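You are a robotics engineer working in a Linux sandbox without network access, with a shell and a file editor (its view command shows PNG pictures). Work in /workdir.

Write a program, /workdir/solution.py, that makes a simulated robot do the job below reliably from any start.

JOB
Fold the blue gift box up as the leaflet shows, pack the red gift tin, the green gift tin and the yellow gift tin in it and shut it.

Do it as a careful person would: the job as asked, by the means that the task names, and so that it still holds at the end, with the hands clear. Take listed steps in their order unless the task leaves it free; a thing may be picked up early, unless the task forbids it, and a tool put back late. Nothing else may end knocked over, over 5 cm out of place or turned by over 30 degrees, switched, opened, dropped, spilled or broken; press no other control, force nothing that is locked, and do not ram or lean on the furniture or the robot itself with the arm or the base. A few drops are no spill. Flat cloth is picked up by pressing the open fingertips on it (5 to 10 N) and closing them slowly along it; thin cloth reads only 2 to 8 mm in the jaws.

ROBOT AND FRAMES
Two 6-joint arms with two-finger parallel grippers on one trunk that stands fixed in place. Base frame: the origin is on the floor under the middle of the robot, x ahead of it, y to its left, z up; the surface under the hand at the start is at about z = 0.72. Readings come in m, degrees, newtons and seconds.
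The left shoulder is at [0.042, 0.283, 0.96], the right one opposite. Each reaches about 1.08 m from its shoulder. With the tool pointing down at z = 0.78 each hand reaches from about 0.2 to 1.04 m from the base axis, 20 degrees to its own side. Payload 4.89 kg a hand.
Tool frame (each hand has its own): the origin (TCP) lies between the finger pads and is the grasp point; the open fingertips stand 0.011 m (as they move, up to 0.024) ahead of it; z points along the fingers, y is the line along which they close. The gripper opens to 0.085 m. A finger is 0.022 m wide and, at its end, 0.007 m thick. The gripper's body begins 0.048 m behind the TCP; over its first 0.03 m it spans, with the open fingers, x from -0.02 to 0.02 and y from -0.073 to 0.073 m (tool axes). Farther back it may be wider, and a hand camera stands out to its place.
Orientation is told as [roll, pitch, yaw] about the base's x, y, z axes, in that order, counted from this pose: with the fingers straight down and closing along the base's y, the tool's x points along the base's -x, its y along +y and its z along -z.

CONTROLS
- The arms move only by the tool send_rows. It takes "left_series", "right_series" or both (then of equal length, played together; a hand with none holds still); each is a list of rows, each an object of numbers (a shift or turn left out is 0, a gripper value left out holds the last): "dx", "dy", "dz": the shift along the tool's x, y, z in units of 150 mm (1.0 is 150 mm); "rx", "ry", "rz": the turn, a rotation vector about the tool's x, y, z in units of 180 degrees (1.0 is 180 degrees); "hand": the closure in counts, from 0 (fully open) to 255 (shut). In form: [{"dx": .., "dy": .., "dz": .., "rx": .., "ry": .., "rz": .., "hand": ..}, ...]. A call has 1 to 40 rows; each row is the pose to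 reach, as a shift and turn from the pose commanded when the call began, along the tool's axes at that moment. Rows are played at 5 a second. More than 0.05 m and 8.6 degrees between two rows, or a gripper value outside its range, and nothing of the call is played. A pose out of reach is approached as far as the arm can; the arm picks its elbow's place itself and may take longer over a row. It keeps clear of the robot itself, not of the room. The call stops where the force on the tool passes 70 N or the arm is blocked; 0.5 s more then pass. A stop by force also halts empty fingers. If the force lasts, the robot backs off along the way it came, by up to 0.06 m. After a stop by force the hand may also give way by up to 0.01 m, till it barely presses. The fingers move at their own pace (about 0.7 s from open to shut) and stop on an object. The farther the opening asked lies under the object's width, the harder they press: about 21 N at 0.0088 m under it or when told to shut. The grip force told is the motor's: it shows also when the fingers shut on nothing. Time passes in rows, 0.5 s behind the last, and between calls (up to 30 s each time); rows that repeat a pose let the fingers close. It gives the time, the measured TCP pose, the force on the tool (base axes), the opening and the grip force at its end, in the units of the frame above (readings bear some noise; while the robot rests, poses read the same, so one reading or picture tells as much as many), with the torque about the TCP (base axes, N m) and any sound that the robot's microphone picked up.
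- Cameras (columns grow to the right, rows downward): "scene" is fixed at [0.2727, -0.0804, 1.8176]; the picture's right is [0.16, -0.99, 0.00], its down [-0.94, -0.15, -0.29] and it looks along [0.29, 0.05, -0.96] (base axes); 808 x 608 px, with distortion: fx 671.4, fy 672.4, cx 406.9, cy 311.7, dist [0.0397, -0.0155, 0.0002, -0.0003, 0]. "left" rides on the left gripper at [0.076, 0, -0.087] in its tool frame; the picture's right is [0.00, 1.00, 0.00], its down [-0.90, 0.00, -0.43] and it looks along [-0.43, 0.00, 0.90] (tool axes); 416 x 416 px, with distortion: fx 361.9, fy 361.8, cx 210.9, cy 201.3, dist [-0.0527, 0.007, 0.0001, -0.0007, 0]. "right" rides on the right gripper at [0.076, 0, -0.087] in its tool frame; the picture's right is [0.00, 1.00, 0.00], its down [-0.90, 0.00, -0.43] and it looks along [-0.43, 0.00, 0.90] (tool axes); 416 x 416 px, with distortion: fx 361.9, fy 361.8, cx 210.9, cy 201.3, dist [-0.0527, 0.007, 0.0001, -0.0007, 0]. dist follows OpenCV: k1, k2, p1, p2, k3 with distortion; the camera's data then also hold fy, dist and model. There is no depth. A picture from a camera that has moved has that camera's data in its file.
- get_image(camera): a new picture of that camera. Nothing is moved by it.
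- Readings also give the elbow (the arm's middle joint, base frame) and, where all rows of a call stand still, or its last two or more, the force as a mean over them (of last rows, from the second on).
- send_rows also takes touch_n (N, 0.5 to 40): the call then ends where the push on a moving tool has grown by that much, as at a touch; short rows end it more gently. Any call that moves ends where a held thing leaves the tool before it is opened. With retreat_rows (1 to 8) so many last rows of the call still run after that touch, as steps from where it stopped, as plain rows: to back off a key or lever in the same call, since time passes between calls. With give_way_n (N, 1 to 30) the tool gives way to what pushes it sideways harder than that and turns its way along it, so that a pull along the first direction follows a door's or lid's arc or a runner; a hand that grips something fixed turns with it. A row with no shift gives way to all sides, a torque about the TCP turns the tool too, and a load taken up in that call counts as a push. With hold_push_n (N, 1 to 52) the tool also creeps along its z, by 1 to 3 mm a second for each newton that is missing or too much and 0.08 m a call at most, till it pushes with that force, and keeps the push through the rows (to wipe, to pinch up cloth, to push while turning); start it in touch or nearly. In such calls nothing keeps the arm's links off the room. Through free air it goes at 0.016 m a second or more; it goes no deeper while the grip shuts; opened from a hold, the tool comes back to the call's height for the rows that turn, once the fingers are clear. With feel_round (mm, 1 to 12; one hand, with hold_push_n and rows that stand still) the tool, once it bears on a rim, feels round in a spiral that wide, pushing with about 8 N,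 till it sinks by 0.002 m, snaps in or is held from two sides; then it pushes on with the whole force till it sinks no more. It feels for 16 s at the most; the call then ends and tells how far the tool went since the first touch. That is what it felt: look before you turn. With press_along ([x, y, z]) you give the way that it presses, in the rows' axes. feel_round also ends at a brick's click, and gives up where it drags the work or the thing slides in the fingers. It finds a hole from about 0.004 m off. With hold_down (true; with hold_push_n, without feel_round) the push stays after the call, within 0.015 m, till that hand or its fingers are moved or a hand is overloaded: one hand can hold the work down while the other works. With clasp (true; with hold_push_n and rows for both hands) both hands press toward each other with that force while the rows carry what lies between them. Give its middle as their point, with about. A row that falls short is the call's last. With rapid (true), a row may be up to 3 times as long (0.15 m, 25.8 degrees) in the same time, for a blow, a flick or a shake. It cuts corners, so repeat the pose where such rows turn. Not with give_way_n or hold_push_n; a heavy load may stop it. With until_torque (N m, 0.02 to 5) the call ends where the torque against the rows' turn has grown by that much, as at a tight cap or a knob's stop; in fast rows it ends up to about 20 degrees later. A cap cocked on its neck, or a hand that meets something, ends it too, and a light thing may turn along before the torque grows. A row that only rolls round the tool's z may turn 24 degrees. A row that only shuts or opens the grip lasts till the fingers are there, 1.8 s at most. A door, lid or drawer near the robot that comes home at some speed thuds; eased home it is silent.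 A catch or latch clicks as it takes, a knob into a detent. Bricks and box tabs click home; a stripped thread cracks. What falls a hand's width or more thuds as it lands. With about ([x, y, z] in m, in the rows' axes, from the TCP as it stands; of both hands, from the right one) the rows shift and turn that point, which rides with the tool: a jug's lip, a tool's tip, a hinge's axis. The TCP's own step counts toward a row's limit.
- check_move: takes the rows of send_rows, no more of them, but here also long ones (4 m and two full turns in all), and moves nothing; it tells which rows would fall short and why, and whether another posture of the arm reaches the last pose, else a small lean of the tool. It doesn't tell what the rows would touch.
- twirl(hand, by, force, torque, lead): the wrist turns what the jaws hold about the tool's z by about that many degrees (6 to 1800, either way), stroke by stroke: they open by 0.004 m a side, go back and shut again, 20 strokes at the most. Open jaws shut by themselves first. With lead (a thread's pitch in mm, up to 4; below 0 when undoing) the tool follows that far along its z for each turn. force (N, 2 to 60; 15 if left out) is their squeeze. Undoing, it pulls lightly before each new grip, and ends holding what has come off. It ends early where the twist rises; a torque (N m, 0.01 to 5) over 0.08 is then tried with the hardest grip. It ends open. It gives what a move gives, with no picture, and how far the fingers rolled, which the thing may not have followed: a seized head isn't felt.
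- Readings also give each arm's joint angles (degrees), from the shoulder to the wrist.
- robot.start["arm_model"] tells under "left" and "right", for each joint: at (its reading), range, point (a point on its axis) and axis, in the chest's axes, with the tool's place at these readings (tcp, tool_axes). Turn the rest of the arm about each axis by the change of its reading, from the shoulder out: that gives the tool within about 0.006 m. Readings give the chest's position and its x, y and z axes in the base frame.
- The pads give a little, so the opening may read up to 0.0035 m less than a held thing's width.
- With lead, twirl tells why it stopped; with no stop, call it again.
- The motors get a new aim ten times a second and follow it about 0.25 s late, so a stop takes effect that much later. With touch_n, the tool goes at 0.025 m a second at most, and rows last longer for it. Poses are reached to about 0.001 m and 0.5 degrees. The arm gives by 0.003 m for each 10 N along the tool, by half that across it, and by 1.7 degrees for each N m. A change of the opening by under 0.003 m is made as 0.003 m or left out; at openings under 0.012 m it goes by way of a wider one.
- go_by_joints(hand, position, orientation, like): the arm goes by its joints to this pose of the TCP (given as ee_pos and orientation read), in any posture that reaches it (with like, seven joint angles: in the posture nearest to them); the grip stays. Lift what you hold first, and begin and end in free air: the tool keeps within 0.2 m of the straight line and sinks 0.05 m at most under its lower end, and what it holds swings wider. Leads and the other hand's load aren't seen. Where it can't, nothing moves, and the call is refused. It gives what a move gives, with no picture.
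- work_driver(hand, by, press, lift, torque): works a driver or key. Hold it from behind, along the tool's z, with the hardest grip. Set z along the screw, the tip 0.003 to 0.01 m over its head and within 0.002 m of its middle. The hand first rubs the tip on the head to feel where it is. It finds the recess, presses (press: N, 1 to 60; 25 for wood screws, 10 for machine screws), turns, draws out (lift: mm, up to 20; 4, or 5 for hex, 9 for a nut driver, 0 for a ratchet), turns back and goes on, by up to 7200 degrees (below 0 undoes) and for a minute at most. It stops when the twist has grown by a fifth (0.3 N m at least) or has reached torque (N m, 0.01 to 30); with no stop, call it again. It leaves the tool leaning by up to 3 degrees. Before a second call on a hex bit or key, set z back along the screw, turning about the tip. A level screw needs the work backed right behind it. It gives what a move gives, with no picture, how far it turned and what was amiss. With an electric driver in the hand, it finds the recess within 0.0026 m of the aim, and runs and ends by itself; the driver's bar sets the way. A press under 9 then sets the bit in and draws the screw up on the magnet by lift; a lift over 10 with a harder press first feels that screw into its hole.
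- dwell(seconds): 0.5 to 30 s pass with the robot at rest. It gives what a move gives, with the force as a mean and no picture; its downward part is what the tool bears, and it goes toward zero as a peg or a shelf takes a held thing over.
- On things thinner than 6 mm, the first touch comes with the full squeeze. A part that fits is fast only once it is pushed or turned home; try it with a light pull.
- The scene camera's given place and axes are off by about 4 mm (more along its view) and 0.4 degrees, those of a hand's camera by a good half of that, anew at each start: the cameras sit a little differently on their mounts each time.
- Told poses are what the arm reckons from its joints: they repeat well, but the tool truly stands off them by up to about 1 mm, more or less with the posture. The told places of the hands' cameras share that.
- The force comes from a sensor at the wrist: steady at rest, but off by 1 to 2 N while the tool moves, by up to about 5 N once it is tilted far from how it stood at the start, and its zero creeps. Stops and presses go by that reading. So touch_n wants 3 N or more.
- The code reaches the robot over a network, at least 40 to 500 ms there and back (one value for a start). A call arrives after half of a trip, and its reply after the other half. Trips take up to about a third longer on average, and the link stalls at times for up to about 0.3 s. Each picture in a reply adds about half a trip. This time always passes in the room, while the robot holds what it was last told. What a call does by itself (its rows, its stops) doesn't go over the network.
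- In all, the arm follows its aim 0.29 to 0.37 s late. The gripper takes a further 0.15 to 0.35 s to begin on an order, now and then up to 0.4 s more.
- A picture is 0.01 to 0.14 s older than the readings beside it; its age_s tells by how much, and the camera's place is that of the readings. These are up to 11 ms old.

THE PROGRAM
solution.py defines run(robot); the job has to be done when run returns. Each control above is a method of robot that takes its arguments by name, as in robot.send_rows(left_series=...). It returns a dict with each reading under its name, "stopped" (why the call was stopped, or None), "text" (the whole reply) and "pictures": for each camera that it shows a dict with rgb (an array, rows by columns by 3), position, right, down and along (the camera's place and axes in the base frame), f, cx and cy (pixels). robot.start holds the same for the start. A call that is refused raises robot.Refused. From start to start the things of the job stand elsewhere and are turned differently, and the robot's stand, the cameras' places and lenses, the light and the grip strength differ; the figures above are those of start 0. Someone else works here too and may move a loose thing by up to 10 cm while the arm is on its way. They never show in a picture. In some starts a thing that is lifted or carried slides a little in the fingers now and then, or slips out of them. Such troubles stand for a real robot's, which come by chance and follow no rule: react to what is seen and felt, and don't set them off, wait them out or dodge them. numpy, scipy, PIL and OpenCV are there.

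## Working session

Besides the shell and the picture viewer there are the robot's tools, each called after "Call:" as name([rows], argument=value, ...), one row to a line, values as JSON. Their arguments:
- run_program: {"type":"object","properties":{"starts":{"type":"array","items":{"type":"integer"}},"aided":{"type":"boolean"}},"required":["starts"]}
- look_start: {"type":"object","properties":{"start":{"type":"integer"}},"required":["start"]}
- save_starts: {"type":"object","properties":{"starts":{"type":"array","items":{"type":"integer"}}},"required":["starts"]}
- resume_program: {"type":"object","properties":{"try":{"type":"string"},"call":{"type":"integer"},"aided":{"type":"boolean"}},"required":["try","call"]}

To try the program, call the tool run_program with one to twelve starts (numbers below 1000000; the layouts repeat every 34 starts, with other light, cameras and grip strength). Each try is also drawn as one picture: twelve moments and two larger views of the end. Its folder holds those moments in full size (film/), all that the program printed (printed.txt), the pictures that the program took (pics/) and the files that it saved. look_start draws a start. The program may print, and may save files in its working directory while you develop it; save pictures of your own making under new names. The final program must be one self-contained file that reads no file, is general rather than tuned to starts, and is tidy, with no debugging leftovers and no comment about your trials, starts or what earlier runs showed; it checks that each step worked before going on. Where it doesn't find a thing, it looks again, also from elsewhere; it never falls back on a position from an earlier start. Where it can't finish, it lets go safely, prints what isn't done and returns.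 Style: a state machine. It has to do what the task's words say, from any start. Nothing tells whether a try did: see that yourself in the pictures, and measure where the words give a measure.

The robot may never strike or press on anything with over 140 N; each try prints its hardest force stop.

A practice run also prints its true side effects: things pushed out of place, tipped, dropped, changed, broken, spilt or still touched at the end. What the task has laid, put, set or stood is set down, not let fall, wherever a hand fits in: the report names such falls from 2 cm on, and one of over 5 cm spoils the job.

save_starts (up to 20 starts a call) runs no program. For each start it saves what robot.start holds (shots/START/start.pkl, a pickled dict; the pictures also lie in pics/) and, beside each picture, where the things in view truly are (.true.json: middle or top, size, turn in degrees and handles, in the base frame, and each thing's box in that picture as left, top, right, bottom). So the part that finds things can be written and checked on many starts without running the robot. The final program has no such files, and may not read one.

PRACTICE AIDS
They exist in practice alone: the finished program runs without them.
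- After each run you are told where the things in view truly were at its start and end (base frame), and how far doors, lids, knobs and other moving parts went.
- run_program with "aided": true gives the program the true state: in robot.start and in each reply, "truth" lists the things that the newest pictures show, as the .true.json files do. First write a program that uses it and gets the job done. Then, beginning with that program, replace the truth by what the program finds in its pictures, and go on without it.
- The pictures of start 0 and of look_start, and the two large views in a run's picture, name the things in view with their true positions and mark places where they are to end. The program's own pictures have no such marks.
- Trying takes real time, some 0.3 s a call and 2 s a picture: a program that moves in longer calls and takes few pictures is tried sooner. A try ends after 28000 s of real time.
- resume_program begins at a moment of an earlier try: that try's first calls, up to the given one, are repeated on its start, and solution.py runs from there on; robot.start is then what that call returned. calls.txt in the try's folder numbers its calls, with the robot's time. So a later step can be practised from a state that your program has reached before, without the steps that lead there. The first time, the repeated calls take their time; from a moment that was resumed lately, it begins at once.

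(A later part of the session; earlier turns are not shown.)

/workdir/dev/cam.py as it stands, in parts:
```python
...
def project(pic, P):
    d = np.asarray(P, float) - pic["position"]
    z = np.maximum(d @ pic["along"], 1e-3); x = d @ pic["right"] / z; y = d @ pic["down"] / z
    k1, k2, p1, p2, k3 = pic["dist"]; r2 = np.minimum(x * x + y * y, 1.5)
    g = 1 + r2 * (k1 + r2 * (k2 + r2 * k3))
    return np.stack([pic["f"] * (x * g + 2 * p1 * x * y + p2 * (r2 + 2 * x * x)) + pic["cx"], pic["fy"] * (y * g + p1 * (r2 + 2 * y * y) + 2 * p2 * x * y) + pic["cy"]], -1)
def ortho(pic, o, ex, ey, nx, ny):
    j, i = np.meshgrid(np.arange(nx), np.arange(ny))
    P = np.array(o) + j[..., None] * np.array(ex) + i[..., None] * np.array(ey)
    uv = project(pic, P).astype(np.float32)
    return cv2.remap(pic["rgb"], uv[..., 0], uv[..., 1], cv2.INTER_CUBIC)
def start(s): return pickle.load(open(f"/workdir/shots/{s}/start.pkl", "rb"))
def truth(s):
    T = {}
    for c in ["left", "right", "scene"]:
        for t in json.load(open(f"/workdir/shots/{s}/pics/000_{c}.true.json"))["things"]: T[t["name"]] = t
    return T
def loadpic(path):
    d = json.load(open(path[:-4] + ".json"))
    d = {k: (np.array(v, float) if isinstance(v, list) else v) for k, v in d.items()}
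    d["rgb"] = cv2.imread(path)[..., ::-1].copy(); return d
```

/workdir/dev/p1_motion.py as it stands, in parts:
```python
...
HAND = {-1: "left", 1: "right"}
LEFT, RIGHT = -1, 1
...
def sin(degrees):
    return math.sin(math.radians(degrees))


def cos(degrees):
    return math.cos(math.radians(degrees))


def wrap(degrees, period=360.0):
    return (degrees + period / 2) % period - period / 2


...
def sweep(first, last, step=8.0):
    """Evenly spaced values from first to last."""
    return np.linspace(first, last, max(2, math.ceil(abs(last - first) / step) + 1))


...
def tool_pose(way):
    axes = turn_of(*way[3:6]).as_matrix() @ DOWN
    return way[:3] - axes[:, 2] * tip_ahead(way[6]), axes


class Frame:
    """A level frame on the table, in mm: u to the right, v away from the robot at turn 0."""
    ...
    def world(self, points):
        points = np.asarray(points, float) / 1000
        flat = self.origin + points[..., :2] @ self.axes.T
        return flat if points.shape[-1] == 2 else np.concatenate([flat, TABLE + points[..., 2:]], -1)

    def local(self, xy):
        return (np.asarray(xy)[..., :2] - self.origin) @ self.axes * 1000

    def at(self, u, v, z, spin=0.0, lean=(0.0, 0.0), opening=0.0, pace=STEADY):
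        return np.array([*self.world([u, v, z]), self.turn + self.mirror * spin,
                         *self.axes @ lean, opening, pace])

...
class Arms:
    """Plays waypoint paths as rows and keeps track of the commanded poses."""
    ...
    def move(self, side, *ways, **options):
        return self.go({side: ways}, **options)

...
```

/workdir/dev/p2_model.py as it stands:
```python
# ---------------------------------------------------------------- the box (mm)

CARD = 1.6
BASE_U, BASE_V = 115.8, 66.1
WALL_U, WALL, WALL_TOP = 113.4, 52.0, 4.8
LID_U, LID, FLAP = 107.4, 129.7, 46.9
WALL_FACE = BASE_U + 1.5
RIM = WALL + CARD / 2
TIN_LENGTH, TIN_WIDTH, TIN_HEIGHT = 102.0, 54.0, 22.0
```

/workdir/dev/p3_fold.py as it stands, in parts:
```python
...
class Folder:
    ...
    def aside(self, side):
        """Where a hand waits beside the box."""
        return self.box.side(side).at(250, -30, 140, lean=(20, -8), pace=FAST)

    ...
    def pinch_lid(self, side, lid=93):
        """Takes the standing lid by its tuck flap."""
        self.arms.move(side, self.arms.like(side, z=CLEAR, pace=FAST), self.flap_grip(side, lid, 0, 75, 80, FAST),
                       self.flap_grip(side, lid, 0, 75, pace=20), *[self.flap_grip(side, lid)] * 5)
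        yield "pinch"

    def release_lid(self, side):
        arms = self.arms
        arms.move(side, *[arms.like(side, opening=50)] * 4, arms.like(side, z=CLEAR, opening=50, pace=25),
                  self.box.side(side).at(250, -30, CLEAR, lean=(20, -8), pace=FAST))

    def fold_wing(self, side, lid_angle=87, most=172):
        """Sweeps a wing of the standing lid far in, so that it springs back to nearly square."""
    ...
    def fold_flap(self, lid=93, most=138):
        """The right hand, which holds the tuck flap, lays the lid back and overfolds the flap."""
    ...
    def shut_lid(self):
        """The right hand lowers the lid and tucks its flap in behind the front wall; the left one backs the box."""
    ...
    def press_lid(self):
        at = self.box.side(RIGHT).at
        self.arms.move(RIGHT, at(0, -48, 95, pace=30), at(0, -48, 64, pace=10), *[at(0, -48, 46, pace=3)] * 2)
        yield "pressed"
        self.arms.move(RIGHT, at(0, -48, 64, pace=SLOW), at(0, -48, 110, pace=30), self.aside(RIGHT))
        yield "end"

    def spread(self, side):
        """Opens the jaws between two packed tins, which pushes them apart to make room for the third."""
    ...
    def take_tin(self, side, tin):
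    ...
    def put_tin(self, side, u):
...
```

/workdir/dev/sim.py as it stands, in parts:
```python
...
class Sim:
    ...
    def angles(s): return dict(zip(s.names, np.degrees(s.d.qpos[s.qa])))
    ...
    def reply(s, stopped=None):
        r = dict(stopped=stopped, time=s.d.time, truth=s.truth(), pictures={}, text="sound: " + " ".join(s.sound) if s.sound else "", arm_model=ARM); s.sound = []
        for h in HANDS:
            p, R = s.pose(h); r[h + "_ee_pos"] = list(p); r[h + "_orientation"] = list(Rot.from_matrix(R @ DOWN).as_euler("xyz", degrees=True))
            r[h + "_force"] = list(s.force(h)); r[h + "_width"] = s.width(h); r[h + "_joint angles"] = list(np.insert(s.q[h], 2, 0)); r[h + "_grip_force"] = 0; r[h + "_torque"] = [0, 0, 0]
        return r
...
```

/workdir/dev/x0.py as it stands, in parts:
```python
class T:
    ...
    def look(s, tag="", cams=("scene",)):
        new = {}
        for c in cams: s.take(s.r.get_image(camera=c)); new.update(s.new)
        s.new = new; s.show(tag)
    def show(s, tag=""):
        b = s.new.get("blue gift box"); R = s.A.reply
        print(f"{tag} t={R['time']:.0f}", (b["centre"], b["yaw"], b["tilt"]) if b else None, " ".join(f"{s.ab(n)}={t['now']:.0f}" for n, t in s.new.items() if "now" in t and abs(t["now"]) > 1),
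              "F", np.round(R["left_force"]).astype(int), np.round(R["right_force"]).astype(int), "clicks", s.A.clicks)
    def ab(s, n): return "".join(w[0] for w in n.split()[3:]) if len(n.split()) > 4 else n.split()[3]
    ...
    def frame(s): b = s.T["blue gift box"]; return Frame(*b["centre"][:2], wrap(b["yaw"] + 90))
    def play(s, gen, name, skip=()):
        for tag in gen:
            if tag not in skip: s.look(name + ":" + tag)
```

Call:
resume_program(try="runs/015_start31", call=54, aided=true)

```text
start 31: the program ran to its end; ended at 324 s after 60 calls; force stops 1, the hardest at 82 N; side effects: green gift tin was let fall 3 cm into its place; picture: runs/025_start31/film.png
truly, at the start (base frame, m): blue gift box middle [0.694, 0.019, 0.721], turned -87.0 degrees; red gift tin middle [0.671, -0.384, 0.731], turned 179.0 degrees; blue gift box inside top [0.698, 0.02, 0.722], turned -87.0 degrees; green gift tin middle [0.825, -0.295, 0.731], turned -81.0 degrees; yellow gift tin middle [0.856, 0.404, 0.731], turned 53.0 degrees; blue gift box right front ear middle [0.61, -0.127, 0.721], turned to -0.0 degrees (shut 90.0, open 0.0); blue gift box left inner wall middle [0.685, 0.217, 0.721], turned to 0.0 degrees (shut 90.0, open 0.0); blue gift box right inner wall middle [0.703, -0.179, 0.721], turned to 0.0 degrees (shut 90.0, open 0.0); blue gift box left wall top middle [0.686, 0.189, 0.721], turned to 0.0 degrees (shut 90.0, open 0.0); blue gift box right wall top middle [0.701, -0.151, 0.721], turned to 0.0 degrees (shut 90.0, open 0.0); blue gift box left outer wall middle [0.687, 0.161, 0.721], turned to 0.0 degrees (shut 90.0, open 0.0); blue gift box right outer wall middle [0.7, -0.122, 0.721], turned to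 0.0 degrees (shut 90.0, open 0.0); blue gift box left front ear middle [0.597, 0.158, 0.721], turned to -0.0 degrees (shut 90.0, open 0.0); blue gift box left back ear middle [0.778, 0.166, 0.721], turned to 0.0 degrees (shut 90.0, open 0.0); blue gift box front wall middle [0.602, 0.015, 0.721], turned to 0.0 degrees (shut 90.0, open 0.0); blue gift box right back ear middle [0.791, -0.119, 0.721], turned to 0.0 degrees (shut 90.0, open 0.0)
truly, at the end (base frame, m): blue gift box middle [0.728, -0.035, 0.721], turned -75.0 degrees; red gift tin middle [0.715, 0.01, 0.733], turned -165.0 degrees; blue gift box inside top [0.732, -0.034, 0.722], turned -75.0 degrees; green gift tin middle [0.634, -0.054, 0.762], turned -16.0 degrees; yellow gift tin middle [0.856, 0.404, 0.731], turned 53.0 degrees; blue gift box front wall middle [0.665, -0.052, 0.747], turned to 91.4 degrees (shut 90.0, open 0.0); blue gift box left front ear middle [0.665, 0.065, 0.745], turned to 89.6 degrees (shut 90.0, open 0.0); blue gift box left wall top middle [0.7, 0.075, 0.773], turned to 92.1 degrees (shut 90.0, open 0.0); blue gift box left inner wall middle [0.7, 0.072, 0.747], turned to 87.1 degrees (shut 90.0, open 0.0); blue gift box left outer wall middle [0.699, 0.077, 0.747], turned to 89.5 degrees (shut 90.0, open 0.0); blue gift box lid middle [0.795, -0.018, 0.838], turned to -1.1 degrees (shut 90.0, open 0.0); blue gift box back wall middle [0.792, -0.019, 0.747], turned to 89.4 degrees (shut 90.0, open 0.0); blue gift box left lid wing middle [0.76, 0.104, 0.841], turned to 8.4 degrees (shut 90.0, open 0.0); blue gift box right wall top middle [0.757, -0.146, 0.773], turned to 94.9 degrees (shut 90.0, open 0.0); blue gift box right inner wall middle [0.756, -0.143, 0.747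], turned to 84.2 degrees (shut 90.0, open 0.0); blue gift box right outer wall middle [0.758, -0.148, 0.747], turned to 89.5 degrees (shut 90.0, open 0.0)
truly, parts that move: blue gift box right front ear turns from 90 (shut) to 0 (open) degrees: -0 at the start, -0 to 90 on the way, 89.6 at the end; blue gift box left inner wall turns from 90 (shut) to 0 (open) degrees: 0 at the start, 0 to 137 on the way, 87.1 at the end; blue gift box right inner wall turns from 90 (shut) to 0 (open) degrees: 0 at the start, 0 to 136.9 on the way, 84.2 at the end; blue gift box left wall top turns from 90 (shut) to 0 (open) degrees: 0 at the start, 0 to 95.1 on the way, 92.1 at the end; blue gift box right wall top turns from 90 (shut) to 0 (open) degrees: 0 at the start, 0 to 96.3 on the way, 94.9 at the end; blue gift box left outer wall turns from 90 (shut) to 0 (open) degrees: 0 at the start, 0 to 90.6 on the way, 89.5 at the end; blue gift box right outer wall turns from 90 (shut) to 0 (open) degrees: 0 at the start, 0 to 90.6 on the way, 89.5 at the end; blue gift box left front ear turns from 90 (shut) to 0 (open) degrees: -0 at the start, -0 to 91.6 on the way, 89.6 at the end
rbe=90 lfe=91 lbe=91 fw=92 bw=92 rlw=-1 F [-4  2 20] [ 1 -1  0] clicks 0
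lock:pressed t=202 ([0.572, -0.002, 0.721], -89.0, 0) rbe=90 riw=114 row=90 rwt=66 rfe=90 lfe=78 lbe=77 bw=89 fw=86 rlw=-1 F [-1  1 19] [-3 -4 44] clicks 0
lock:released t=206 ([0.572, -0.002, 0.721], -89.0, 0) rbe=90 riw=84 row=90 rwt=96 rfe=90 lfe=78 lbe=77 bw=89 fw=87 rlw=-1 F [-1  1 19] [ 2 -2 43] clicks 1
lock:open t=212 ([0.572, -0.002, 0.721], -89.0, 0) rwt=95 row=90 riw=84 rfe=90 rbe=90 lfe=78 lbe=77 bw=89 fw=87 rlw=-1 F [-2  1 20] [2 0 0] clicks 1
one t=219 ([0.572, -0.002, 0.721], -89.0, 0) rlw=-1 llw=8 rwt=95 lfe=78 rfe=90 row=90 riw=84 lbe=77 F [0 0 1] [ 0 -1 -1] clicks 1
roll:pinch t=256 ([0.574, -0.001, 0.721], -89.0, 0) lwt=52 liw=127 low=90 lfe=90 riw=84 lbe=90 row=90 rwt=95 rbe=90 rfe=90 fw=87 F [1 2 0] [-2  0 19] clicks 1
lock:pressed t=264 ([0.574, -0.001, 0.721], -90.0, 0) lbe=90 liw=111 low=90 lwt=70 riw=84 row=90 rwt=95 lfe=90 rfe=90 rbe=90 fw=87 F [ 4  4 43] [ 0  0 18] clicks 1
lock:released t=268 ([0.574, -0.001, 0.721], -89.0, 0) lbe=90 liw=85 low=90 lwt=95 riw=84 row=90 rwt=95 lfe=90 rfe=90 rbe=90 fw=89 F [ 3  2 42] [ 0  0 17] clicks 2
lock:open t=274 ([0.574, -0.001, 0.721], -89.0, 0) lwt=94 liw=86 low=90 lfe=90 lbe=90 riw=84 row=90 rwt=95 rbe=90 rfe=90 bw=89 F [ 1  0 -1] [-1 -1 19] clicks 2
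drag:dragged t=283 ([0.647, 0.0, 0.721], -90.0, 0) lwt=92 liw=87 low=90 lfe=90 lbe=90 llw=8 fw=89 bw=89 lid=-1 rwt=95 F [0 0 0] [0 0 0] clicks 2
open t=286 ([0.647, 0.0, 0.721], -90.0, 0) llw=8 lwt=92 lfe=90 low=90 liw=87 rwt=95 rfe=90 lbe=90 rlw=-1 row=90 riw=84 rbe=90 lid=-1 F [1 0 1] [ 0 -1  0] clicks 2
54.0 [ 0.1 -0.5 -0.9]
red:put t=302 ([0.647, 0.0, 0.721], -90.0, 0) lwt=92 llw=8 low=90 bw=89 lfe=90 fw=89 rwt=95 rlw=-1 row=90 F [1 0 1] [ 0 -1  0] clicks 2
[([-44.0, 4.0], 0.733, -179.0, 0), ([295.0, 178.0], 0.731, -81.0, 0), ([-404.0, 209.0], 0.731, 53.0, 0)]
54.0 [ 0.3 -0.1 -0.7]
green:put t=320 ([0.728, -0.036, 0.721], -75.0, 0) fw=90 lfe=90 lwt=92 lid=-1 liw=87 low=90 rfe=90 rwt=95 bw=89 row=90 F [1 0 1] [ 0 -1  0] clicks 2
[([-10.0, 67.0], 0.733, -165.0, 0), ([54.0, -12.0], 0.762, -17.0, 42), ([-404.0, 209.0], 0.731, 53.0, 0)]
a move was stopped: stopped in row 9 (right hand): the force on the tool passed its limit at 82 N (the readings are from after the stop); the commanded pose is now the measured one
setback t=323 ([0.728, -0.035, 0.721], -75.0, 0) fw=91 lfe=90 lwt=92 liw=87 low=90 lid=-1 bw=89 llw=8 rfe=90 rwt=95 row=90 riw=84 F [1 0 1] [-1 -1  5] clicks 2
```

```bash
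cd /workdir; head -11 runs/025_start31/printed.txt; tail -3 runs/025_start31/calls.txt
```

```text
start t=168 ([0.572, -0.001, 0.721], -89.0, 0) riw=51 rwt=5 llw=12 rfe=76 lbe=77 lfe=78 row=34 rbe=76 bw=75 fw=77 F [0 1 1] [0 0 0] clicks 0
held t=194 ([0.572, -0.002, 0.721], -89.0, 0) rwt=53 riw=126 row=90 rfe=90 rbe=90 lfe=91 lbe=91 fw=92 bw=92 rlw=-1 F [-4  2 20] [ 1 -1  0] clicks 0
lock:pressed t=202 ([0.572, -0.002, 0.721], -89.0, 0) rbe=90 riw=114 row=90 rwt=66 rfe=90 lfe=78 lbe=77 bw=89 fw=86 rlw=-1 F [-1  1 19] [-3 -4 44] clicks 0
lock:released t=206 ([0.572, -0.002, 0.721], -89.0, 0) rbe=90 riw=84 row=90 rwt=96 rfe=90 lfe=78 lbe=77 bw=89 fw=87 rlw=-1 F [-1  1 19] [ 2 -2 43] clicks 1
lock:open t=212 ([0.572, -0.002, 0.721], -89.0, 0) rwt=95 row=90 riw=84 rfe=90 rbe=90 lfe=78 lbe=77 bw=89 fw=87 rlw=-1 F [-2  1 20] [2 0 0] clicks 1
one t=219 ([0.572, -0.002, 0.721], -89.0, 0) rlw=-1 llw=8 rwt=95 lfe=78 rfe=90 row=90 riw=84 lbe=77 F [0 0 1] [ 0 -1 -1] clicks 1
roll:pinch t=256 ([0.574, -0.001, 0.721], -89.0, 0) lwt=52 liw=127 low=90 lfe=90 riw=84 lbe=90 row=90 rwt=95 rbe=90 rfe=90 fw=87 F [1 2 0] [-2  0 19] clicks 1
lock:pressed t=264 ([0.574, -0.001, 0.721], -90.0, 0) lbe=90 liw=111 low=90 lwt=70 riw=84 row=90 rwt=95 lfe=90 rfe=90 rbe=90 fw=87 F [ 4  4 43] [ 0  0 18] clicks 1
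lock:released t=268 ([0.574, -0.001, 0.721], -89.0, 0) lbe=90 liw=85 low=90 lwt=95 riw=84 row=90 rwt=95 lfe=90 rfe=90 rbe=90 fw=89 F [ 3  2 42] [ 0  0 17] clicks 2
lock:open t=274 ([0.574, -0.001, 0.721], -89.0, 0) lwt=94 liw=86 low=90 lfe=90 lbe=90 riw=84 row=90 rwt=95 rbe=90 rfe=90 bw=89 F [ 1  0 -1] [-1 -1 19] clicks 2
drag:dragged t=283 ([0.647, 0.0, 0.721], -90.0, 0) lwt=92 liw=87 low=90 lfe=90 lbe=90 llw=8 fw=89 bw=89 lid=-1 rwt=95 F [0 0 0] [0 0 0] clicks 2
112 323.2 s get_image
113 323.6 s get_image
114 323.9 s get_image
```

```bash
cd /workdir/dev; sed -n 92,106p ../runs/025_start31/calls.txt | tr '\n' ';'; cat > x1.py <<'EOF'
def run(robot):
    A = Arms(robot); t = T(robot, A); EDGE = 0.555; ALL = ("scene", "left", "right")
    t.look("start"); F = Folder(A, t.frame(), EDGE)
    def tin(name):
        x = t.T[name + " gift tin"]; return Frame(*x["centre"][:2], wrap(x["yaw"], 180))
    def tins(): print([(F.box.local(x["centre"]).round(1).tolist(), x["centre"][2], x["yaw"], x["tilt"]) for n, x in t.T.items() if "tin" in n])
    t.ab0 = t.ab
    def show(tag=""):
        b = t.new.get("blue gift box"); R = A.reply
        print(f"{tag} t={R['time']:.0f}", (b["centre"], b["yaw"], b["tilt"]) if b else None, " ".join(f"{t.ab(n)}={x['now']:.0f}" for n, x in t.new.items() if "now" in x and ("lid" in n or "flap" in n)),
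              "F", np.round(R["left_force"]).astype(int), np.round(R["right_force"]).astype(int), A.clicks)
    t.show = show
    try:
        for name, side, u in (("red", RIGHT, -45), ("green", RIGHT, 45), ("yellow", LEFT, 0)):
            if not u: t.play(F.spread(RIGHT), "spread"); tins(); A.move(RIGHT, F.aside(RIGHT))
            list(F.take_tin(side, tin(name)))
            list(F.put_tin(side, u)); A.move(side, F.aside(side))
        t.look("packed", ALL); tins(); F.box = t.frame()
        for side in (RIGHT, LEFT):
            t.play(F.pinch_lid(-side), "pinch"); t.play(F.fold_wing(side), "wing")
            if side == RIGHT: F.release_lid(-side)
        A.move(LEFT, F.aside(LEFT))
        t.play(F.fold_flap(), "flap"); t.play(F.shut_lid(), "shut"); t.play(F.press_lid(), "press"); t.look("end", ALL); tins()
    except Setback as e: print(e); t.look("setback", ALL)
EOF
cat p1_motion.py p2_model.py p3_fold.py x0.py x1.py > ../solution.py
```

```text
92 273.9 s get_image;93 278.4 s send_rows;94 283.4 s send_rows;95 283.6 s get_image;96 286.1 s send_rows;97 286.3 s get_image;98 286.7 s get_image;99 287.0 s get_image;100 291.8 s send_rows;101 293.4 s send_rows;102 299.6 s send_rows;103 302.4 s send_rows;104 302.6 s get_image;105 307.9 s send_rows;106 309.6 s send_rows;
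```

Call:
resume_program(try="runs/025_start31", call=96, aided=true)

```text
start 31: the program ran to its end; ended at 456 s after 64 calls; force stops 0; side effects: none; picture: runs/026_start31/film.png
truly, at the start (base frame, m): blue gift box middle [0.694, 0.019, 0.721], turned -87.0 degrees; red gift tin middle [0.671, -0.384, 0.731], turned 179.0 degrees; blue gift box inside top [0.698, 0.02, 0.722], turned -87.0 degrees; green gift tin middle [0.825, -0.295, 0.731], turned -81.0 degrees; yellow gift tin middle [0.856, 0.404, 0.731], turned 53.0 degrees; blue gift box right front ear middle [0.61, -0.127, 0.721], turned to -0.0 degrees (shut 90.0, open 0.0); blue gift box left inner wall middle [0.685, 0.217, 0.721], turned to 0.0 degrees (shut 90.0, open 0.0); blue gift box right inner wall middle [0.703, -0.179, 0.721], turned to 0.0 degrees (shut 90.0, open 0.0); blue gift box left wall top middle [0.686, 0.189, 0.721], turned to 0.0 degrees (shut 90.0, open 0.0); blue gift box right wall top middle [0.701, -0.151, 0.721], turned to 0.0 degrees (shut 90.0, open 0.0); blue gift box left outer wall middle [0.687, 0.161, 0.721], turned to 0.0 degrees (shut 90.0, open 0.0); blue gift box right outer wall middle [0.7, -0.122, 0.721], turned to 0.0 degrees (shut 90.0, open 0.0); blue gift box left front ear middle [0.597, 0.158, 0.721], turned to -0.0 degrees (shut 90.0, open 0.0); blue gift box left back ear middle [0.778, 0.166, 0.721], turned to 0.0 degrees (shut 90.0, open 0.0); blue gift box front wall middle [0.602, 0.015, 0.721], turned to 0.0 degrees (shut 90.0, open 0.0); blue gift box right back ear middle [0.791, -0.119, 0.721], turned to 0.0 degrees (shut 90.0, open 0.0)
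truly, at the end (base frame, m): blue gift box left wall top middle [0.649, 0.114, 0.773], turned to 92.1 degrees (shut 90.0, open 0.0); blue gift box right wall top middle [0.649, -0.113, 0.773], turned to 95.0 degrees (shut 90.0, open 0.0); blue gift box left front ear middle [0.612, 0.114, 0.746], turned to 89.6 degrees (shut 90.0, open 0.0); blue gift box left outer wall middle [0.649, 0.116, 0.747], turned to 89.5 degrees (shut 90.0, open 0.0); blue gift box right front ear middle [0.612, -0.113, 0.746], turned to 89.6 degrees (shut 90.0, open 0.0); blue gift box right outer wall middle [0.649, -0.116, 0.747], turned to 89.5 degrees (shut 90.0, open 0.0); blue gift box left lid wing middle [0.646, 0.108, 0.751], turned to 89.2 degrees (shut 90.0, open 0.0); blue gift box left inner wall middle [0.649, 0.111, 0.747], turned to 87.1 degrees (shut 90.0, open 0.0); blue gift box right lid wing middle [0.646, -0.107, 0.751], turned to 91.2 degrees (shut 90.0, open 0.0); blue gift box right inner wall middle [0.649, -0.111, 0.747], turned to 84.2 degrees (shut 90.0, open 0.0); blue gift box lid middle [0.649, 0.0, 0.771], turned to 90.6 degrees (shut 90.0, open 0.0); blue gift box front wall middle [0.583, 0.0, 0.747], turned to 89.2 degrees (shut 90.0, open 0.0); blue gift box tuck flap middle [0.585, 0.0, 0.746], turned to 88.9 degrees (shut 90.0, open 0.0); blue gift box back wall middle [0.714, 0.0, 0.747], turned to 91.2 degrees (shut 90.0, open 0.0)
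truly, parts that move: blue gift box right front ear turns from 90 (shut) to 0 (open) degrees: -0 at the start, -0 to 90 on the way, 89.6 at the end; blue gift box left inner wall turns from 90 (shut) to 0 (open) degrees: 0 at the start, 0 to 137 on the way, 87.1 at the end; blue gift box right inner wall turns from 90 (shut) to 0 (open) degrees: 0 at the start, 0 to 136.9 on the way, 84.2 at the end; blue gift box left wall top turns from 90 (shut) to 0 (open) degrees: 0 at the start, 0 to 92.2 on the way, 92.1 at the end; blue gift box right wall top turns from 90 (shut) to 0 (open) degrees: 0 at the start, 0 to 96.3 on the way, 95 at the end; blue gift box left outer wall turns from 90 (shut) to 0 (open) degrees: 0 at the start, 0 to 90.6 on the way, 89.5 at the end; blue gift box right outer wall turns from 90 (shut) to 0 (open) degrees: 0 at the start, 0 to 90.6 on the way, 89.5 at the end; blue gift box left front ear turns from 90 (shut) to 0 (open) degrees: -0 at the start, -0 to 91.6 on the way, 89.6 at the end
start t=286 ([0.647, 0.0, 0.721], -90.0, 0) llw=8 lwt=92 lfe=90 low=90 liw=87 rwt=95 rfe=90 lbe=90 rlw=-1 row=90 riw=84 F [1 0 1] [ 0 -1  0] clicks 0
spread:spread t=331 ([0.647, 0.0, 0.721], -90.0, 0) lid=-1 tf=-0 llw=8 rlw=-1 F [1 1 1] [0 0 0] 0
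[([-73.0, 1.0], 0.733, 179.0, 0), ([73.0, 8.0], 0.733, 3.0, 0), ([-404.0, 209.0], 0.731, 53.0, 0)]
packed t=351 ([0.647, 0.0, 0.721], -90.0, 0) llw=8 rlw=-1 lid=-1 tf=-0 F [0 0 0] [ 0  0 -1] 0
[([-73.0, 1.0], 0.733, 179.0, 0), ([73.0, 8.0], 0.733, 3.0, 0), ([0.0, 4.0], 0.733, 0.0, 0)]
pinch:pinch t=359 ([0.648, 0.001, 0.721], -90.0, 0) tf=1 lid=-3 llw=8 rlw=-1 F [ 0 -1  0] [0 0 0] 0
wing:over t=366 ([0.646, 0.002, 0.721], -90.0, 0) rlw=170 tf=2 lid=-4 llw=8 F [1 1 1] [-1 -2 -1] 0
wing:rest t=370 ([0.646, 0.001, 0.721], -90.0, 0) tf=1 lid=-3 llw=8 rlw=91 F [0 0 1] [-1 -1 -1] 0
pinch:pinch t=381 ([0.647, 0.0, 0.721], -90.0, 0) tf=1 lid=-3 rlw=91 llw=8 F [2 1 1] [0 0 0] 0
wing:over t=389 ([0.651, 0.0, 0.721], -90.0, 0) llw=168 tf=-0 lid=-1 rlw=91 F [1 3 1] [ 1 -1  0] 0
wing:rest t=392 ([0.652, 0.0, 0.721], -90.0, 0) tf=-1 lid=-1 rlw=91 llw=89 F [2 3 2] [ 0 -1  0] 0
flap:over t=404 ([0.65, 0.001, 0.721], -90.0, 0) tf=137 rlw=91 lid=-75 llw=89 F [1 1 1] [ 0 -2  2] 0
flap:back t=411 ([0.654, 0.001, 0.721], -90.0, 0) tf=76 rlw=91 lid=-22 llw=89 F [1 0 1] [ 0 -3  1] 0
flap:rest t=414 ([0.654, 0.001, 0.721], -90.0, 0) tf=75 rlw=91 lid=-35 llw=89 F [1 0 1] [ 0 -2  0] 0
shut:60 t=425 ([0.654, 0.001, 0.721], -90.0, 0) tf=75 lid=30 rlw=91 llw=89 F [1 1 1] [1 0 0] 0
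shut:30 t=427 ([0.654, 0.001, 0.721], -90.0, 0) tf=75 lid=58 rlw=91 llw=89 F [2 0 0] [0 0 1] 0
shut:tucked t=435 ([0.649, 0.0, 0.721], -90.0, 0) tf=103 lid=61 rlw=91 llw=89 F [2 2 2] [-1  0  2] 0
shut:in t=438 ([0.649, 0.0, 0.721], -90.0, 0) tf=101 lid=70 rlw=91 llw=89 F [2 2 2] [ 1 -2  2] 0
shut:down t=442 ([0.649, 0.0, 0.721], -90.0, 0) tf=92 lid=87 rlw=91 llw=89 F [2 2 2] [-1  0  2] 0
shut:free t=445 ([0.649, 0.0, 0.721], -90.0, 0) tf=92 lid=87 rlw=91 llw=89 F [1 0 0] [ 0 -1  0] 0
press:pressed t=451 ([0.649, 0.0, 0.721], -90.0, 0) lid=91 rlw=91 llw=89 F [1 1 1] [ 0 -1  5] 0
press:end t=454 ([0.649, 0.0, 0.721], -90.0, 0) llw=89 rlw=91 lid=91 tf=89 F [1 1 1] [0 0 0] 0
end t=454 ([0.649, 0.0, 0.721], -90.0, 0) llw=89 rlw=91 lid=91 tf=89 F [1 1 1] [0 0 0] 0
[([-74.0, 3.0], 0.733, 179.0, 0), ([73.0, 9.0], 0.733, 3.0, 0), ([0.0, 6.0], 0.733, 0.0, 0)]
```

```bash
cd /workdir; head -5 runs/026_start31/printed.txt
```

```text
start t=286 ([0.647, 0.0, 0.721], -90.0, 0) llw=8 lwt=92 lfe=90 low=90 liw=87 rwt=95 rfe=90 lbe=90 rlw=-1 row=90 riw=84 F [1 0 1] [ 0 -1  0] clicks 0
spread:spread t=331 ([0.647, 0.0, 0.721], -90.0, 0) lid=-1 tf=-0 llw=8 rlw=-1 F [1 1 1] [0 0 0] 0
[([-73.0, 1.0], 0.733, 179.0, 0), ([73.0, 8.0], 0.733, 3.0, 0), ([-404.0, 209.0], 0.731, 53.0, 0)]
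packed t=351 ([0.647, 0.0, 0.721], -90.0, 0) llw=8 rlw=-1 lid=-1 tf=-0 F [0 0 0] [ 0  0 -1] 0
[([-73.0, 1.0], 0.733, 179.0, 0), ([73.0, 8.0], 0.733, 3.0, 0), ([0.0, 4.0], 0.733, 0.0, 0)]
```

View /workdir/runs/026_start31/film.png

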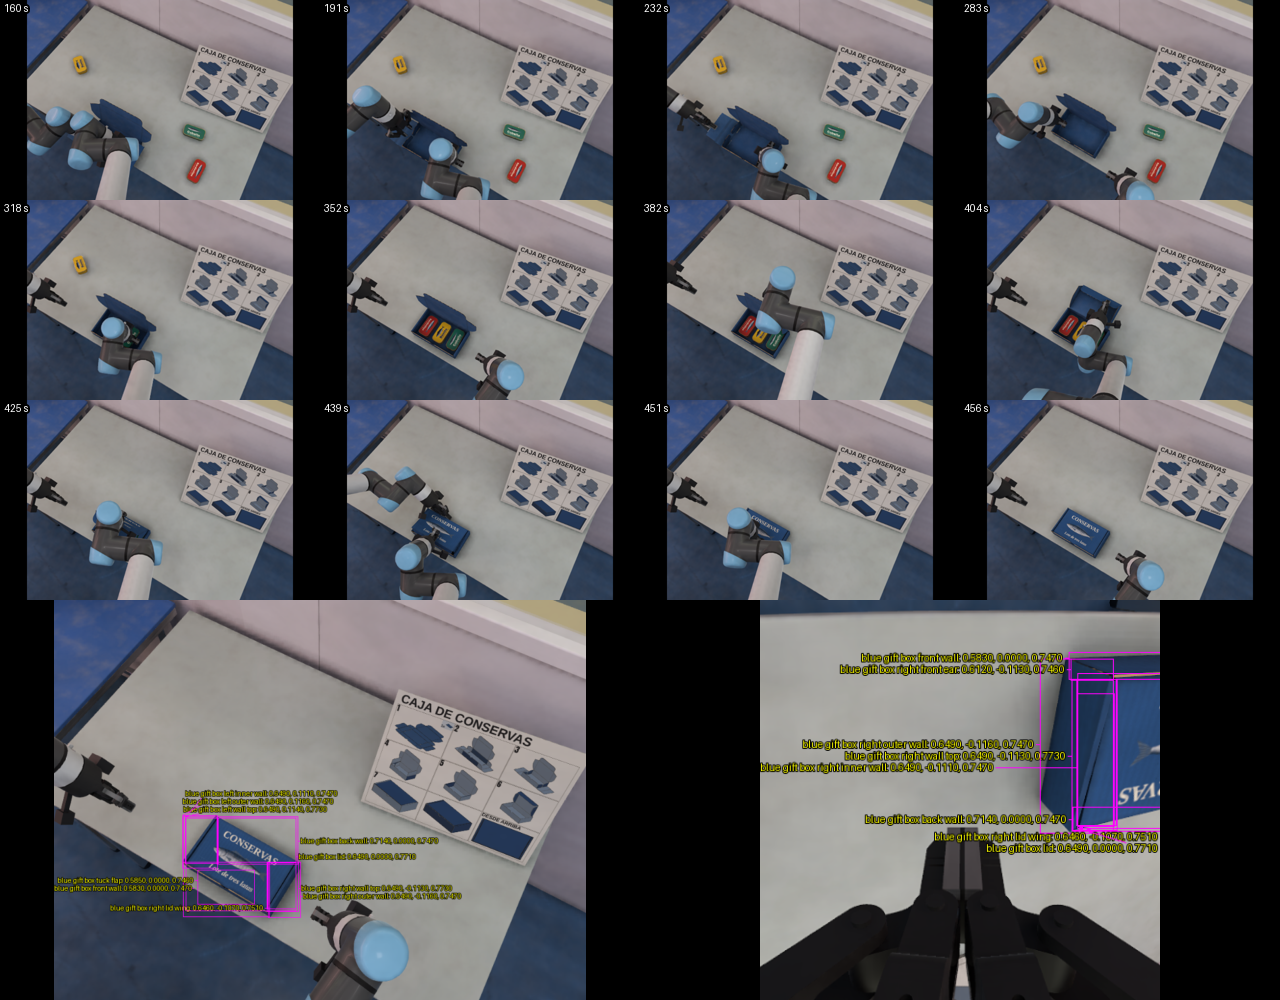

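```bash
cd /workdir/dev; cat > v1.py <<'EOF'
from cam import *
tiles=[]
for s in range(34):
    st=start(s); p=st["pictures"]["scene"]; T=truth(s)
    b=T.get("blue gift box"); 
    print(s, np.round(p["position"],2), round(p["f"]), "L",np.round(st["left_ee_pos"],2), "R",np.round(st["right_ee_pos"],2), b and (b["centre"][:2],b["yaw"]))
    p={k:(np.array(v,float) if k!="rgb" and not isinstance(v,str) else v) for k,v in p.items()}
    o=ortho(p,(1.32,0.72,0.72),(0,-0.0055,0),(-0.0055,0,0),262,175); cv2.putText(o,str(s),(3,14),0,0.5,(255,255,0),1); tiles.append(o)
tiles+= [tiles[0]*0]*2
cv2.imwrite("../v/a.png",np.vstack([np.hstack(tiles[i*6:i*6+6]) for i in range(6)])[...,::-1]); print(p.keys())
EOF
python v1.py
```

```text
0 [ 0.27 -0.08  1.82] 671 L [0.65 0.21 1.  ] R [ 0.64 -0.36  0.97] ([0.613, -0.055], -76.0)
1 [0.41 0.2  1.82] 694 L [0.57 0.21 1.  ] R [ 0.62 -0.21  1.03] ([0.736, 0.105], -128.0)
2 [0.12 0.62 1.95] 816 L [0.69 0.4  1.03] R [ 0.57 -0.2   0.96] ([0.683, 0.177], 163.0)
3 [0.49 0.08 1.83] 692 L [0.69 0.35 1.  ] R [ 0.72 -0.27  0.97] ([0.753, 0.046], 169.0)
4 [0.3  0.4  1.66] 560 L [0.65 0.1  0.98] R [ 0.53 -0.42  1.01] ([0.624, -0.176], -78.0)
5 [ 0.53 -0.08  1.86] 540 L [0.68 0.35 1.04] R [ 0.66 -0.27  0.96] ([0.886, 0.015], 66.0)
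6 [ 0.37 -0.18  1.84] 604 L [0.61 0.11 1.  ] R [ 0.57 -0.41  1.06] ([0.581, -0.063], -80.0)
7 [ 0.32 -0.14  1.82] 769 L [0.64 0.15 0.99] R [ 0.59 -0.5   1.  ] ([0.609, -0.164], -94.0)
8 [ 0.37 -0.14  2.18] 822 L [0.65 0.37 0.99] R [ 0.54 -0.24  0.99] ([0.688, 0.062], -87.0)
9 [ 0.49 -0.3   1.82] 634 L [0.57 0.23 1.05] R [ 0.61 -0.23  0.95] ([0.679, 0.104], -82.0)
10 [ 0.43 -0.17  1.84] 586 L [0.63 0.22 0.99] R [ 0.54 -0.28  1.05] ([0.634, 0.033], -82.0)
11 [ 0.39 -0.36  1.81] 570 L [0.51 0.23 1.06] R [ 0.65 -0.24  1.01] ([0.642, 0.016], -104.0)
12 [ 0.07 -1.04  1.58] 822 L [0.68 0.24 0.96] R [ 0.7  -0.37  1.06] ([0.61, 0.091], -62.0)
13 [ 0.5  -0.    1.84] 710 L [0.62 0.19 0.97] R [ 0.6  -0.31  0.98] ([0.732, 0.013], -172.0)
14 [0.48 0.06 1.87] 721 L [0.52 0.21 1.04] R [ 0.56 -0.27  1.01] ([0.663, -0.043], -90.0)
15 [ 0.48 -0.26  1.84] 627 L [0.64 0.28 0.97] R [ 0.6  -0.33  0.96] ([0.646, 0.04], -83.0)
16 [ 0.45 -0.28  1.83] 650 L [0.55 0.09 1.01] R [ 0.59 -0.32  1.03] ([0.696, -0.051], -59.0)
17 [ 0.2  -0.75  1.41] 608 L [0.59 0.21 1.06] R [ 0.52 -0.21  1.03] ([0.621, 0.07], -84.0)
18 [ 0.28 -0.05  1.77] 654 L [0.53 0.18 1.  ] R [ 0.64 -0.37  1.03] ([0.648, 0.002], -53.0)
19 [ 0.32 -0.02  1.84] 689 L [0.54 0.15 1.04] R [ 0.69 -0.34  1.02] ([0.683, -0.044], -104.0)
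20 [ 0.46 -0.    1.82] 717 L [0.66 0.21 1.04] R [ 0.72 -0.29  0.99] ([0.652, 0.0], -63.0)
21 [ 0.34 -0.17  2.14] 822 L [0.62 0.19 1.06] R [ 0.64 -0.28  1.05] ([0.707, 0.037], -70.0)
22 [0.44 0.07 1.92] 514 L [0.55 0.32 0.95] R [ 0.67 -0.17  1.  ] ([0.636, 0.117], -64.0)
23 [ 0.04 -0.74  1.36] 719 L [0.55 0.09 1.  ] R [ 0.59 -0.43  0.96] ([0.675, -0.124], -67.0)
24 [ 0.45 -0.19  1.84] 687 L [0.63 0.13 1.02] R [ 0.53 -0.42  1.03] ([0.707, -0.136], -90.0)
25 [ 0.37 -0.14  1.82] 676 L [0.55 0.12 1.04] R [ 0.6  -0.34  1.04] ([0.684, -0.045], -104.0)
26 [ 0.62 -0.83  1.41] 676 L [0.54 0.15 1.02] R [ 0.61 -0.23  1.05] ([0.69, 0.03], -81.0)
27 [ 0.   -0.9   2.17] 822 L [0.64 0.32 1.02] R [ 0.58 -0.29  0.98] ([0.73, 0.091], -82.0)
28 [ 0.47 -0.18  1.85] 564 L [0.57 0.27 1.02] R [ 0.66 -0.38  1.02] ([0.701, 0.0], -67.0)
29 [ 0.48 -0.23  1.85] 592 L [0.62 0.1  0.99] R [ 0.54 -0.3   1.01] ([0.702, -0.072], -46.0)
30 [ 0.37 -0.03  1.89] 673 L [0.6  0.2  1.04] R [ 0.66 -0.35  1.06] ([0.7, 0.001], 2.0)
31 [ 0.46 -0.32  1.84] 735 L [0.66 0.27 1.  ] R [ 0.56 -0.23  0.97] ([0.694, 0.019], -87.0)
32 [ 0.53 -0.15  1.85] 664 L [0.68 0.33 0.95] R [ 0.54 -0.17  1.  ] ([0.77, 0.118], 149.0)
33 [ 0.41 -0.1   1.8 ] 696 L [0.55 0.11 1.03] R [ 0.63 -0.3   1.05] ([0.671, -0.02], -60.0)
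dict_keys(['position', 'right', 'down', 'along', 'f', 'cx', 'cy', 'fy', 'dist', 'model', 'age_s', 'rgb'])
```

View /workdir/v/a.png

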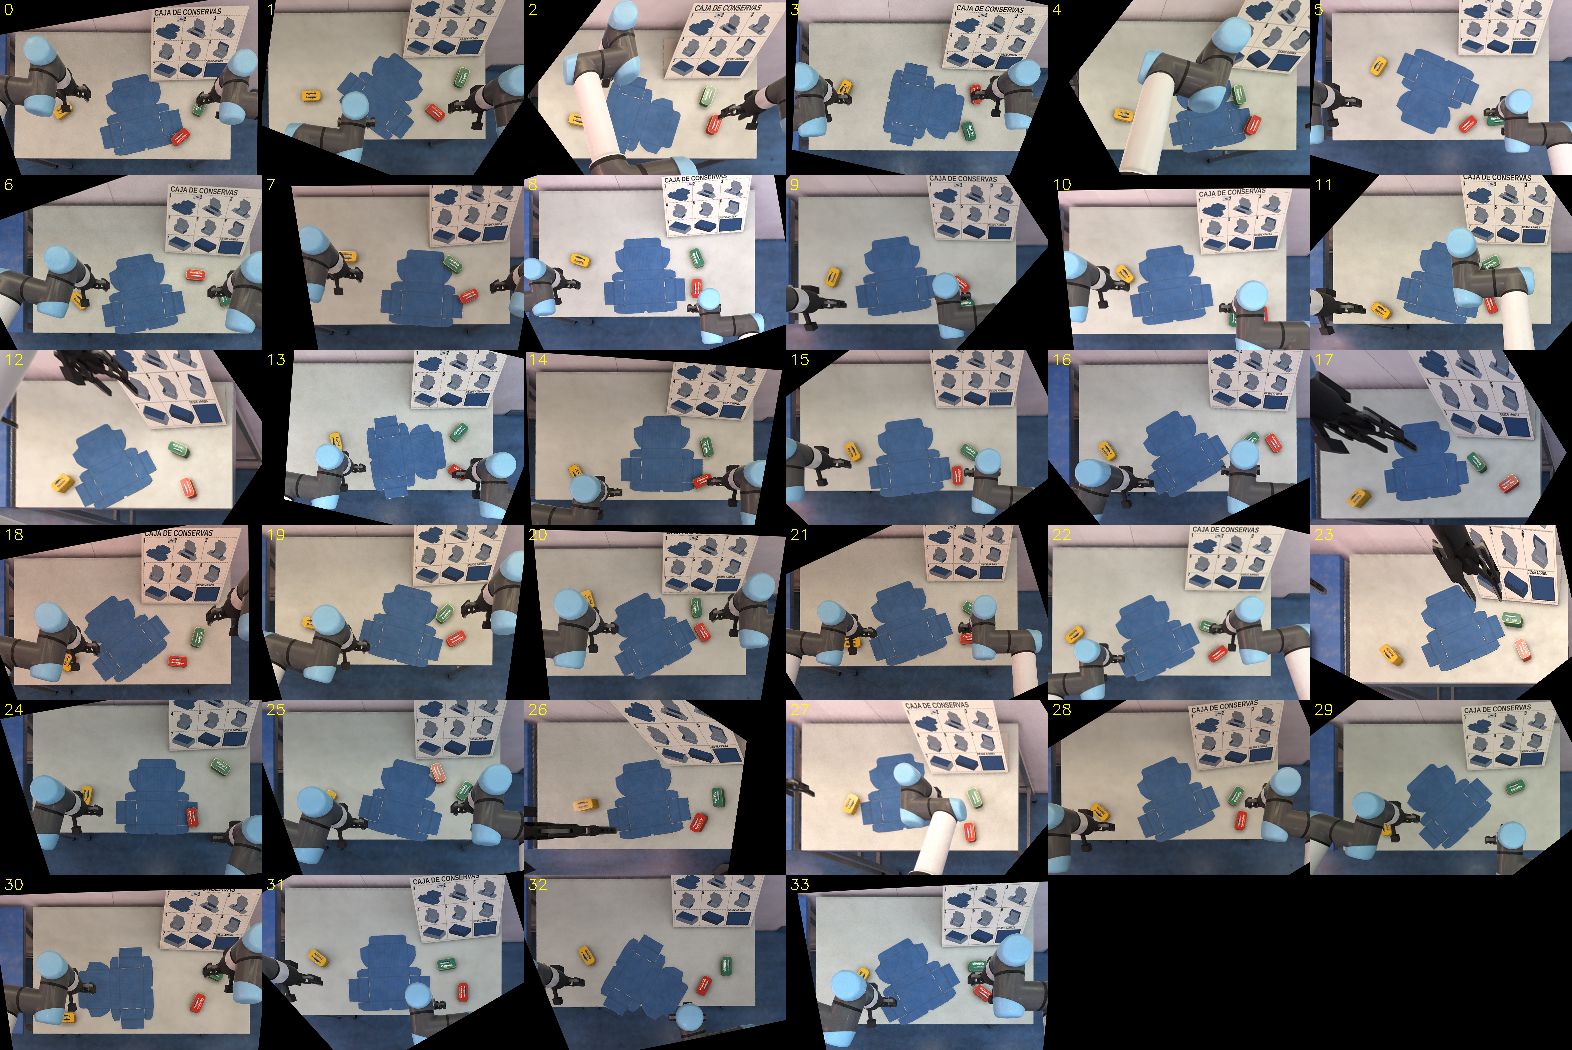

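```bash
cd /workdir/dev; cat > p2_model.py <<'EOF'


# ---------------------------------------------------------------- the box and the tins (mm)
# The blank lies inside up in its own frame: u to the right, v toward the lid. Every crease folds upward.

CARD = 1.6
BASE_U, BASE_V = 115.8, 66.1
WALL_U, WALL, WALL_TOP = 113.4, 52.0, 4.8
LID_U, LID, FLAP = 107.4, 129.7, 46.9
WALL_FACE = BASE_U + 1.5
RIM = WALL + CARD / 2
TIN_LENGTH, TIN_WIDTH, TIN_HEIGHT, TIN_CORNER = 102.0, 54.0, 22.0, 14.0
ALONG_U, ALONG_V, UPRIGHT = np.eye(3)


def arc(centre, radius, first, last):
    return [(centre[0] + radius * cos(angle), centre[1] + radius * sin(angle)) for angle in sweep(first, last, 23)]


def both_halves(half):
    """An outline that is symmetric about its panel's middle line."""
    return half + [(out, -across) for out, across in half[::-1]]


class Panel:
    """A rigid piece of the blank. Its outline is given as (out from its crease, across)."""

    def __init__(self, parent, crease, outward, across, outline):
        self.parent, self.crease = parent, np.array([*crease, CARD / 2])
        self.axis = np.cross([*outward, 0], UPRIGHT)
        self.outline = crease + np.array(outline, float) @ np.array([outward, across])


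def blank_panels():
    lid_v = BASE_V + WALL
    wall = [(0, WALL_U), (WALL, WALL_U)]
    panels = {
        "base": Panel(None, (0, -BASE_V), (0, 1), (1, 0), both_halves([(0, BASE_U), (2 * BASE_V, BASE_U)])),
        "front": Panel("base", (0, -BASE_V), (0, -1), (1, 0), both_halves(wall + arc((WALL, 0), 10.5, 90, 170))),
        "back": Panel("base", (0, BASE_V), (0, 1), (1, 0), both_halves(wall)),
        "lid": Panel("back", (0, lid_v), (0, 1), (1, 0), both_halves([(0, LID_U), (LID, LID_U)])),
        "flap": Panel("lid", (0, lid_v + LID), (0, 1), (1, 0),
                      both_halves([(0, 103.4)] + arc((FLAP - 20, 83.4), 20, 90, 0)))}
    ear = [(0, 2), (0, 51), (36.6, 48.4), (61.8, 35.4), (61.8, 6), (58.6, 2.2)]
    wing = [(0, 1.5), (6.6, 3), (15, 8.7), (20, 13.7), (27.4, 23.7), (38.2, 43.7), (44, 57), (44, 110), (0, 126)]
    for side, name in HAND.items():
        def beside(parent, u, v, outline, across=1):
            return Panel(parent, (side * u, v), (side, 0), (0, across), outline)

        panels[f"{name} front ear"] = beside("front", WALL_U, -BASE_V, ear, -1)
        panels[f"{name} back ear"] = beside("back", WALL_U, BASE_V, ear)
        panels[f"{name} wing"] = beside("lid", LID_U, lid_v, wing)
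        panels[f"{name} outer"] = beside("base", BASE_U, 0, both_halves([(0, 65.5), (WALL, 65.5)]))
        panels[f"{name} top"] = beside(f"{name} outer", BASE_U + WALL, 0, both_halves([(0, 63.5), (WALL_TOP, 63.5)]))
        panels[f"{name} inner"] = beside(f"{name} top", BASE_U + WALL + WALL_TOP, 0,
                                         both_halves([(0, 63.2), (50.5, 60.3)]))
    return panels


class Blank:
    """The panels, with points along their outlines and a map of which panel lies where when flat."""

    CORNER = np.array([-240, -130])

    def __init__(self):
        self.panels = blank_panels()
        self.labels = np.full((440, 480), -1, np.int16)
        points, normals, owners = [], [], []
        for index, panel in enumerate(self.panels.values()):
            outline = panel.outline
            cv2.fillPoly(self.labels, [np.int32((outline - self.CORNER) * 16)], index, shift=4)
            clockwise = np.sign(cv2.contourArea(np.float32(outline), oriented=True))
            for first, last in zip(outline, np.roll(outline, -1, 0)):
                step = last - first
                count = round(np.hypot(*step) / 6)
                points += [first + step * (i + 0.5) / count for i in range(count)]
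                normals += [clockwise * np.array([step[1], -step[0]]) / np.hypot(*step)] * count
                owners += [index] * count
        self.owners = np.array(owners)
        self.points = np.pad(points, ((0, 0), (0, 1)), constant_values=CARD / 2)
        self.normals = np.pad(normals, ((0, 0), (0, 1)))
        self.cut = self.label_at(self.points + 2 * self.normals) < 0

    def label_at(self, points):
        column, row = np.moveaxis(np.rint(np.clip(points[..., :2] - self.CORNER, 0, [479, 439])).astype(int), -1, 0)
        return self.labels[row, column]

    def folded(self, frame, angles):
        """For each panel, the turn and shift that take it from the flat blank to the base frame (mm)."""
        level = np.eye(3)
        level[:2, :2] = frame.axes
        placed = {None: (level, frame.world((0, 0, 0)) * 1000)}
        for name, panel in self.panels.items():
            turn, shift = placed[panel.parent]
            fold = cv2.Rodrigues(panel.axis * math.radians(angles.get(name, 0.0)))[0]
            placed[name] = turn @ fold, shift + turn @ (panel.crease - fold @ panel.crease)
        return [np.array(part) for part in zip(*list(placed.values())[1:])]

    def first_hit(self, turns, shifts, eye, points):
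        """How far before each point the line of sight first meets a panel; -inf where it meets none."""
        distance = np.linalg.norm(points - eye, axis=1)
        start = np.einsum("pji,pj->pi", turns, eye - shifts)[:, None]
        along = np.einsum("pji,nj->pni", turns, (points - eye) / distance[:, None])
        reach = (CARD / 2 - start[..., 2]) / np.where(along[..., 2] == 0, 1e-9, along[..., 2])
        hit = self.label_at(start + reach[..., None] * along) == np.arange(len(turns))[:, None]
        return np.where(hit & (reach > 0), distance - reach, -np.inf).max(0)


BLANK = Blank()
EOF
cat > v2.py <<'EOF'
from cam import *
import sys
exec(open("p1_motion.py").read()+open("p2_model.py").read())
print({tuple(truth(s)[n]["size"]) for s in range(34) for n in truth(s) if "tin" in n or n=="blue gift box"}, len(BLANK.points))
ref=loadpic("../runs/026_start31/pics/"+sorted(f for f in __import__("os").listdir("../runs/026_start31/pics") if f.endswith("right.png"))[-1])
def handpic(way):
    o,ax=tool_pose(way); p=dict(ref); p["position"]=o+ax@[0.076,0,-0.087]; p["right"]=ax@[0,1,0]; p["down"]=ax@[-0.903,0,-0.43]; p["along"]=ax@[-0.43,0,0.903]; return p
box=Frame(0.58,0,0)
W=dict(front=78,back=78); E={f"{s} {t} ear":77 for s in ("left","right") for t in ("front","back")}
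S={f"{s} {t}":90 for s in ("left","right") for t in ("outer","top","inner","front ear","back ear")}
stages=[{},{**W},{**W,**E,"right outer":34,"right inner":50},{**S,"front":88,"back":88,"right wing":90},{**S,"front":88,"back":88,"right wing":90,"left wing":90,"lid":-35,"flap":75}]
poses=eval(sys.argv[1]); rows=[]
for ps in poses:
    row=[]
    for a in stages:
        p=handpic(box.at(*ps)); im=np.full((416,416,3),200,np.uint8); T,Sh=BLANK.folded(box,a)
        for i,pn in enumerate(BLANK.panels.values()):
            P=(np.pad(pn.outline,((0,0),(0,1)))@T[i].T+Sh[i])/1000; cv2.polylines(im,[np.int32(project(p,P))],True,(200,60,0),1)
        im[(ref["rgb"].max(2)<60)&(np.arange(416)[:,None]>240)]//=2
        row.append(cv2.resize(im,(280,280),interpolation=cv2.INTER_AREA))
    rows.append(np.hstack(row))
cv2.imwrite("../v/a.png",np.vstack(rows))
EOF
python v2.py "[(200,-70,290,0,(14,-6)),(170,-90,300,25,(4,-8)),(160,-70,310,45,(0,-6))]"
```

```text
{(0.231, 0.132, 0.002), (0.102, 0.054, 0.022)} 1075
```

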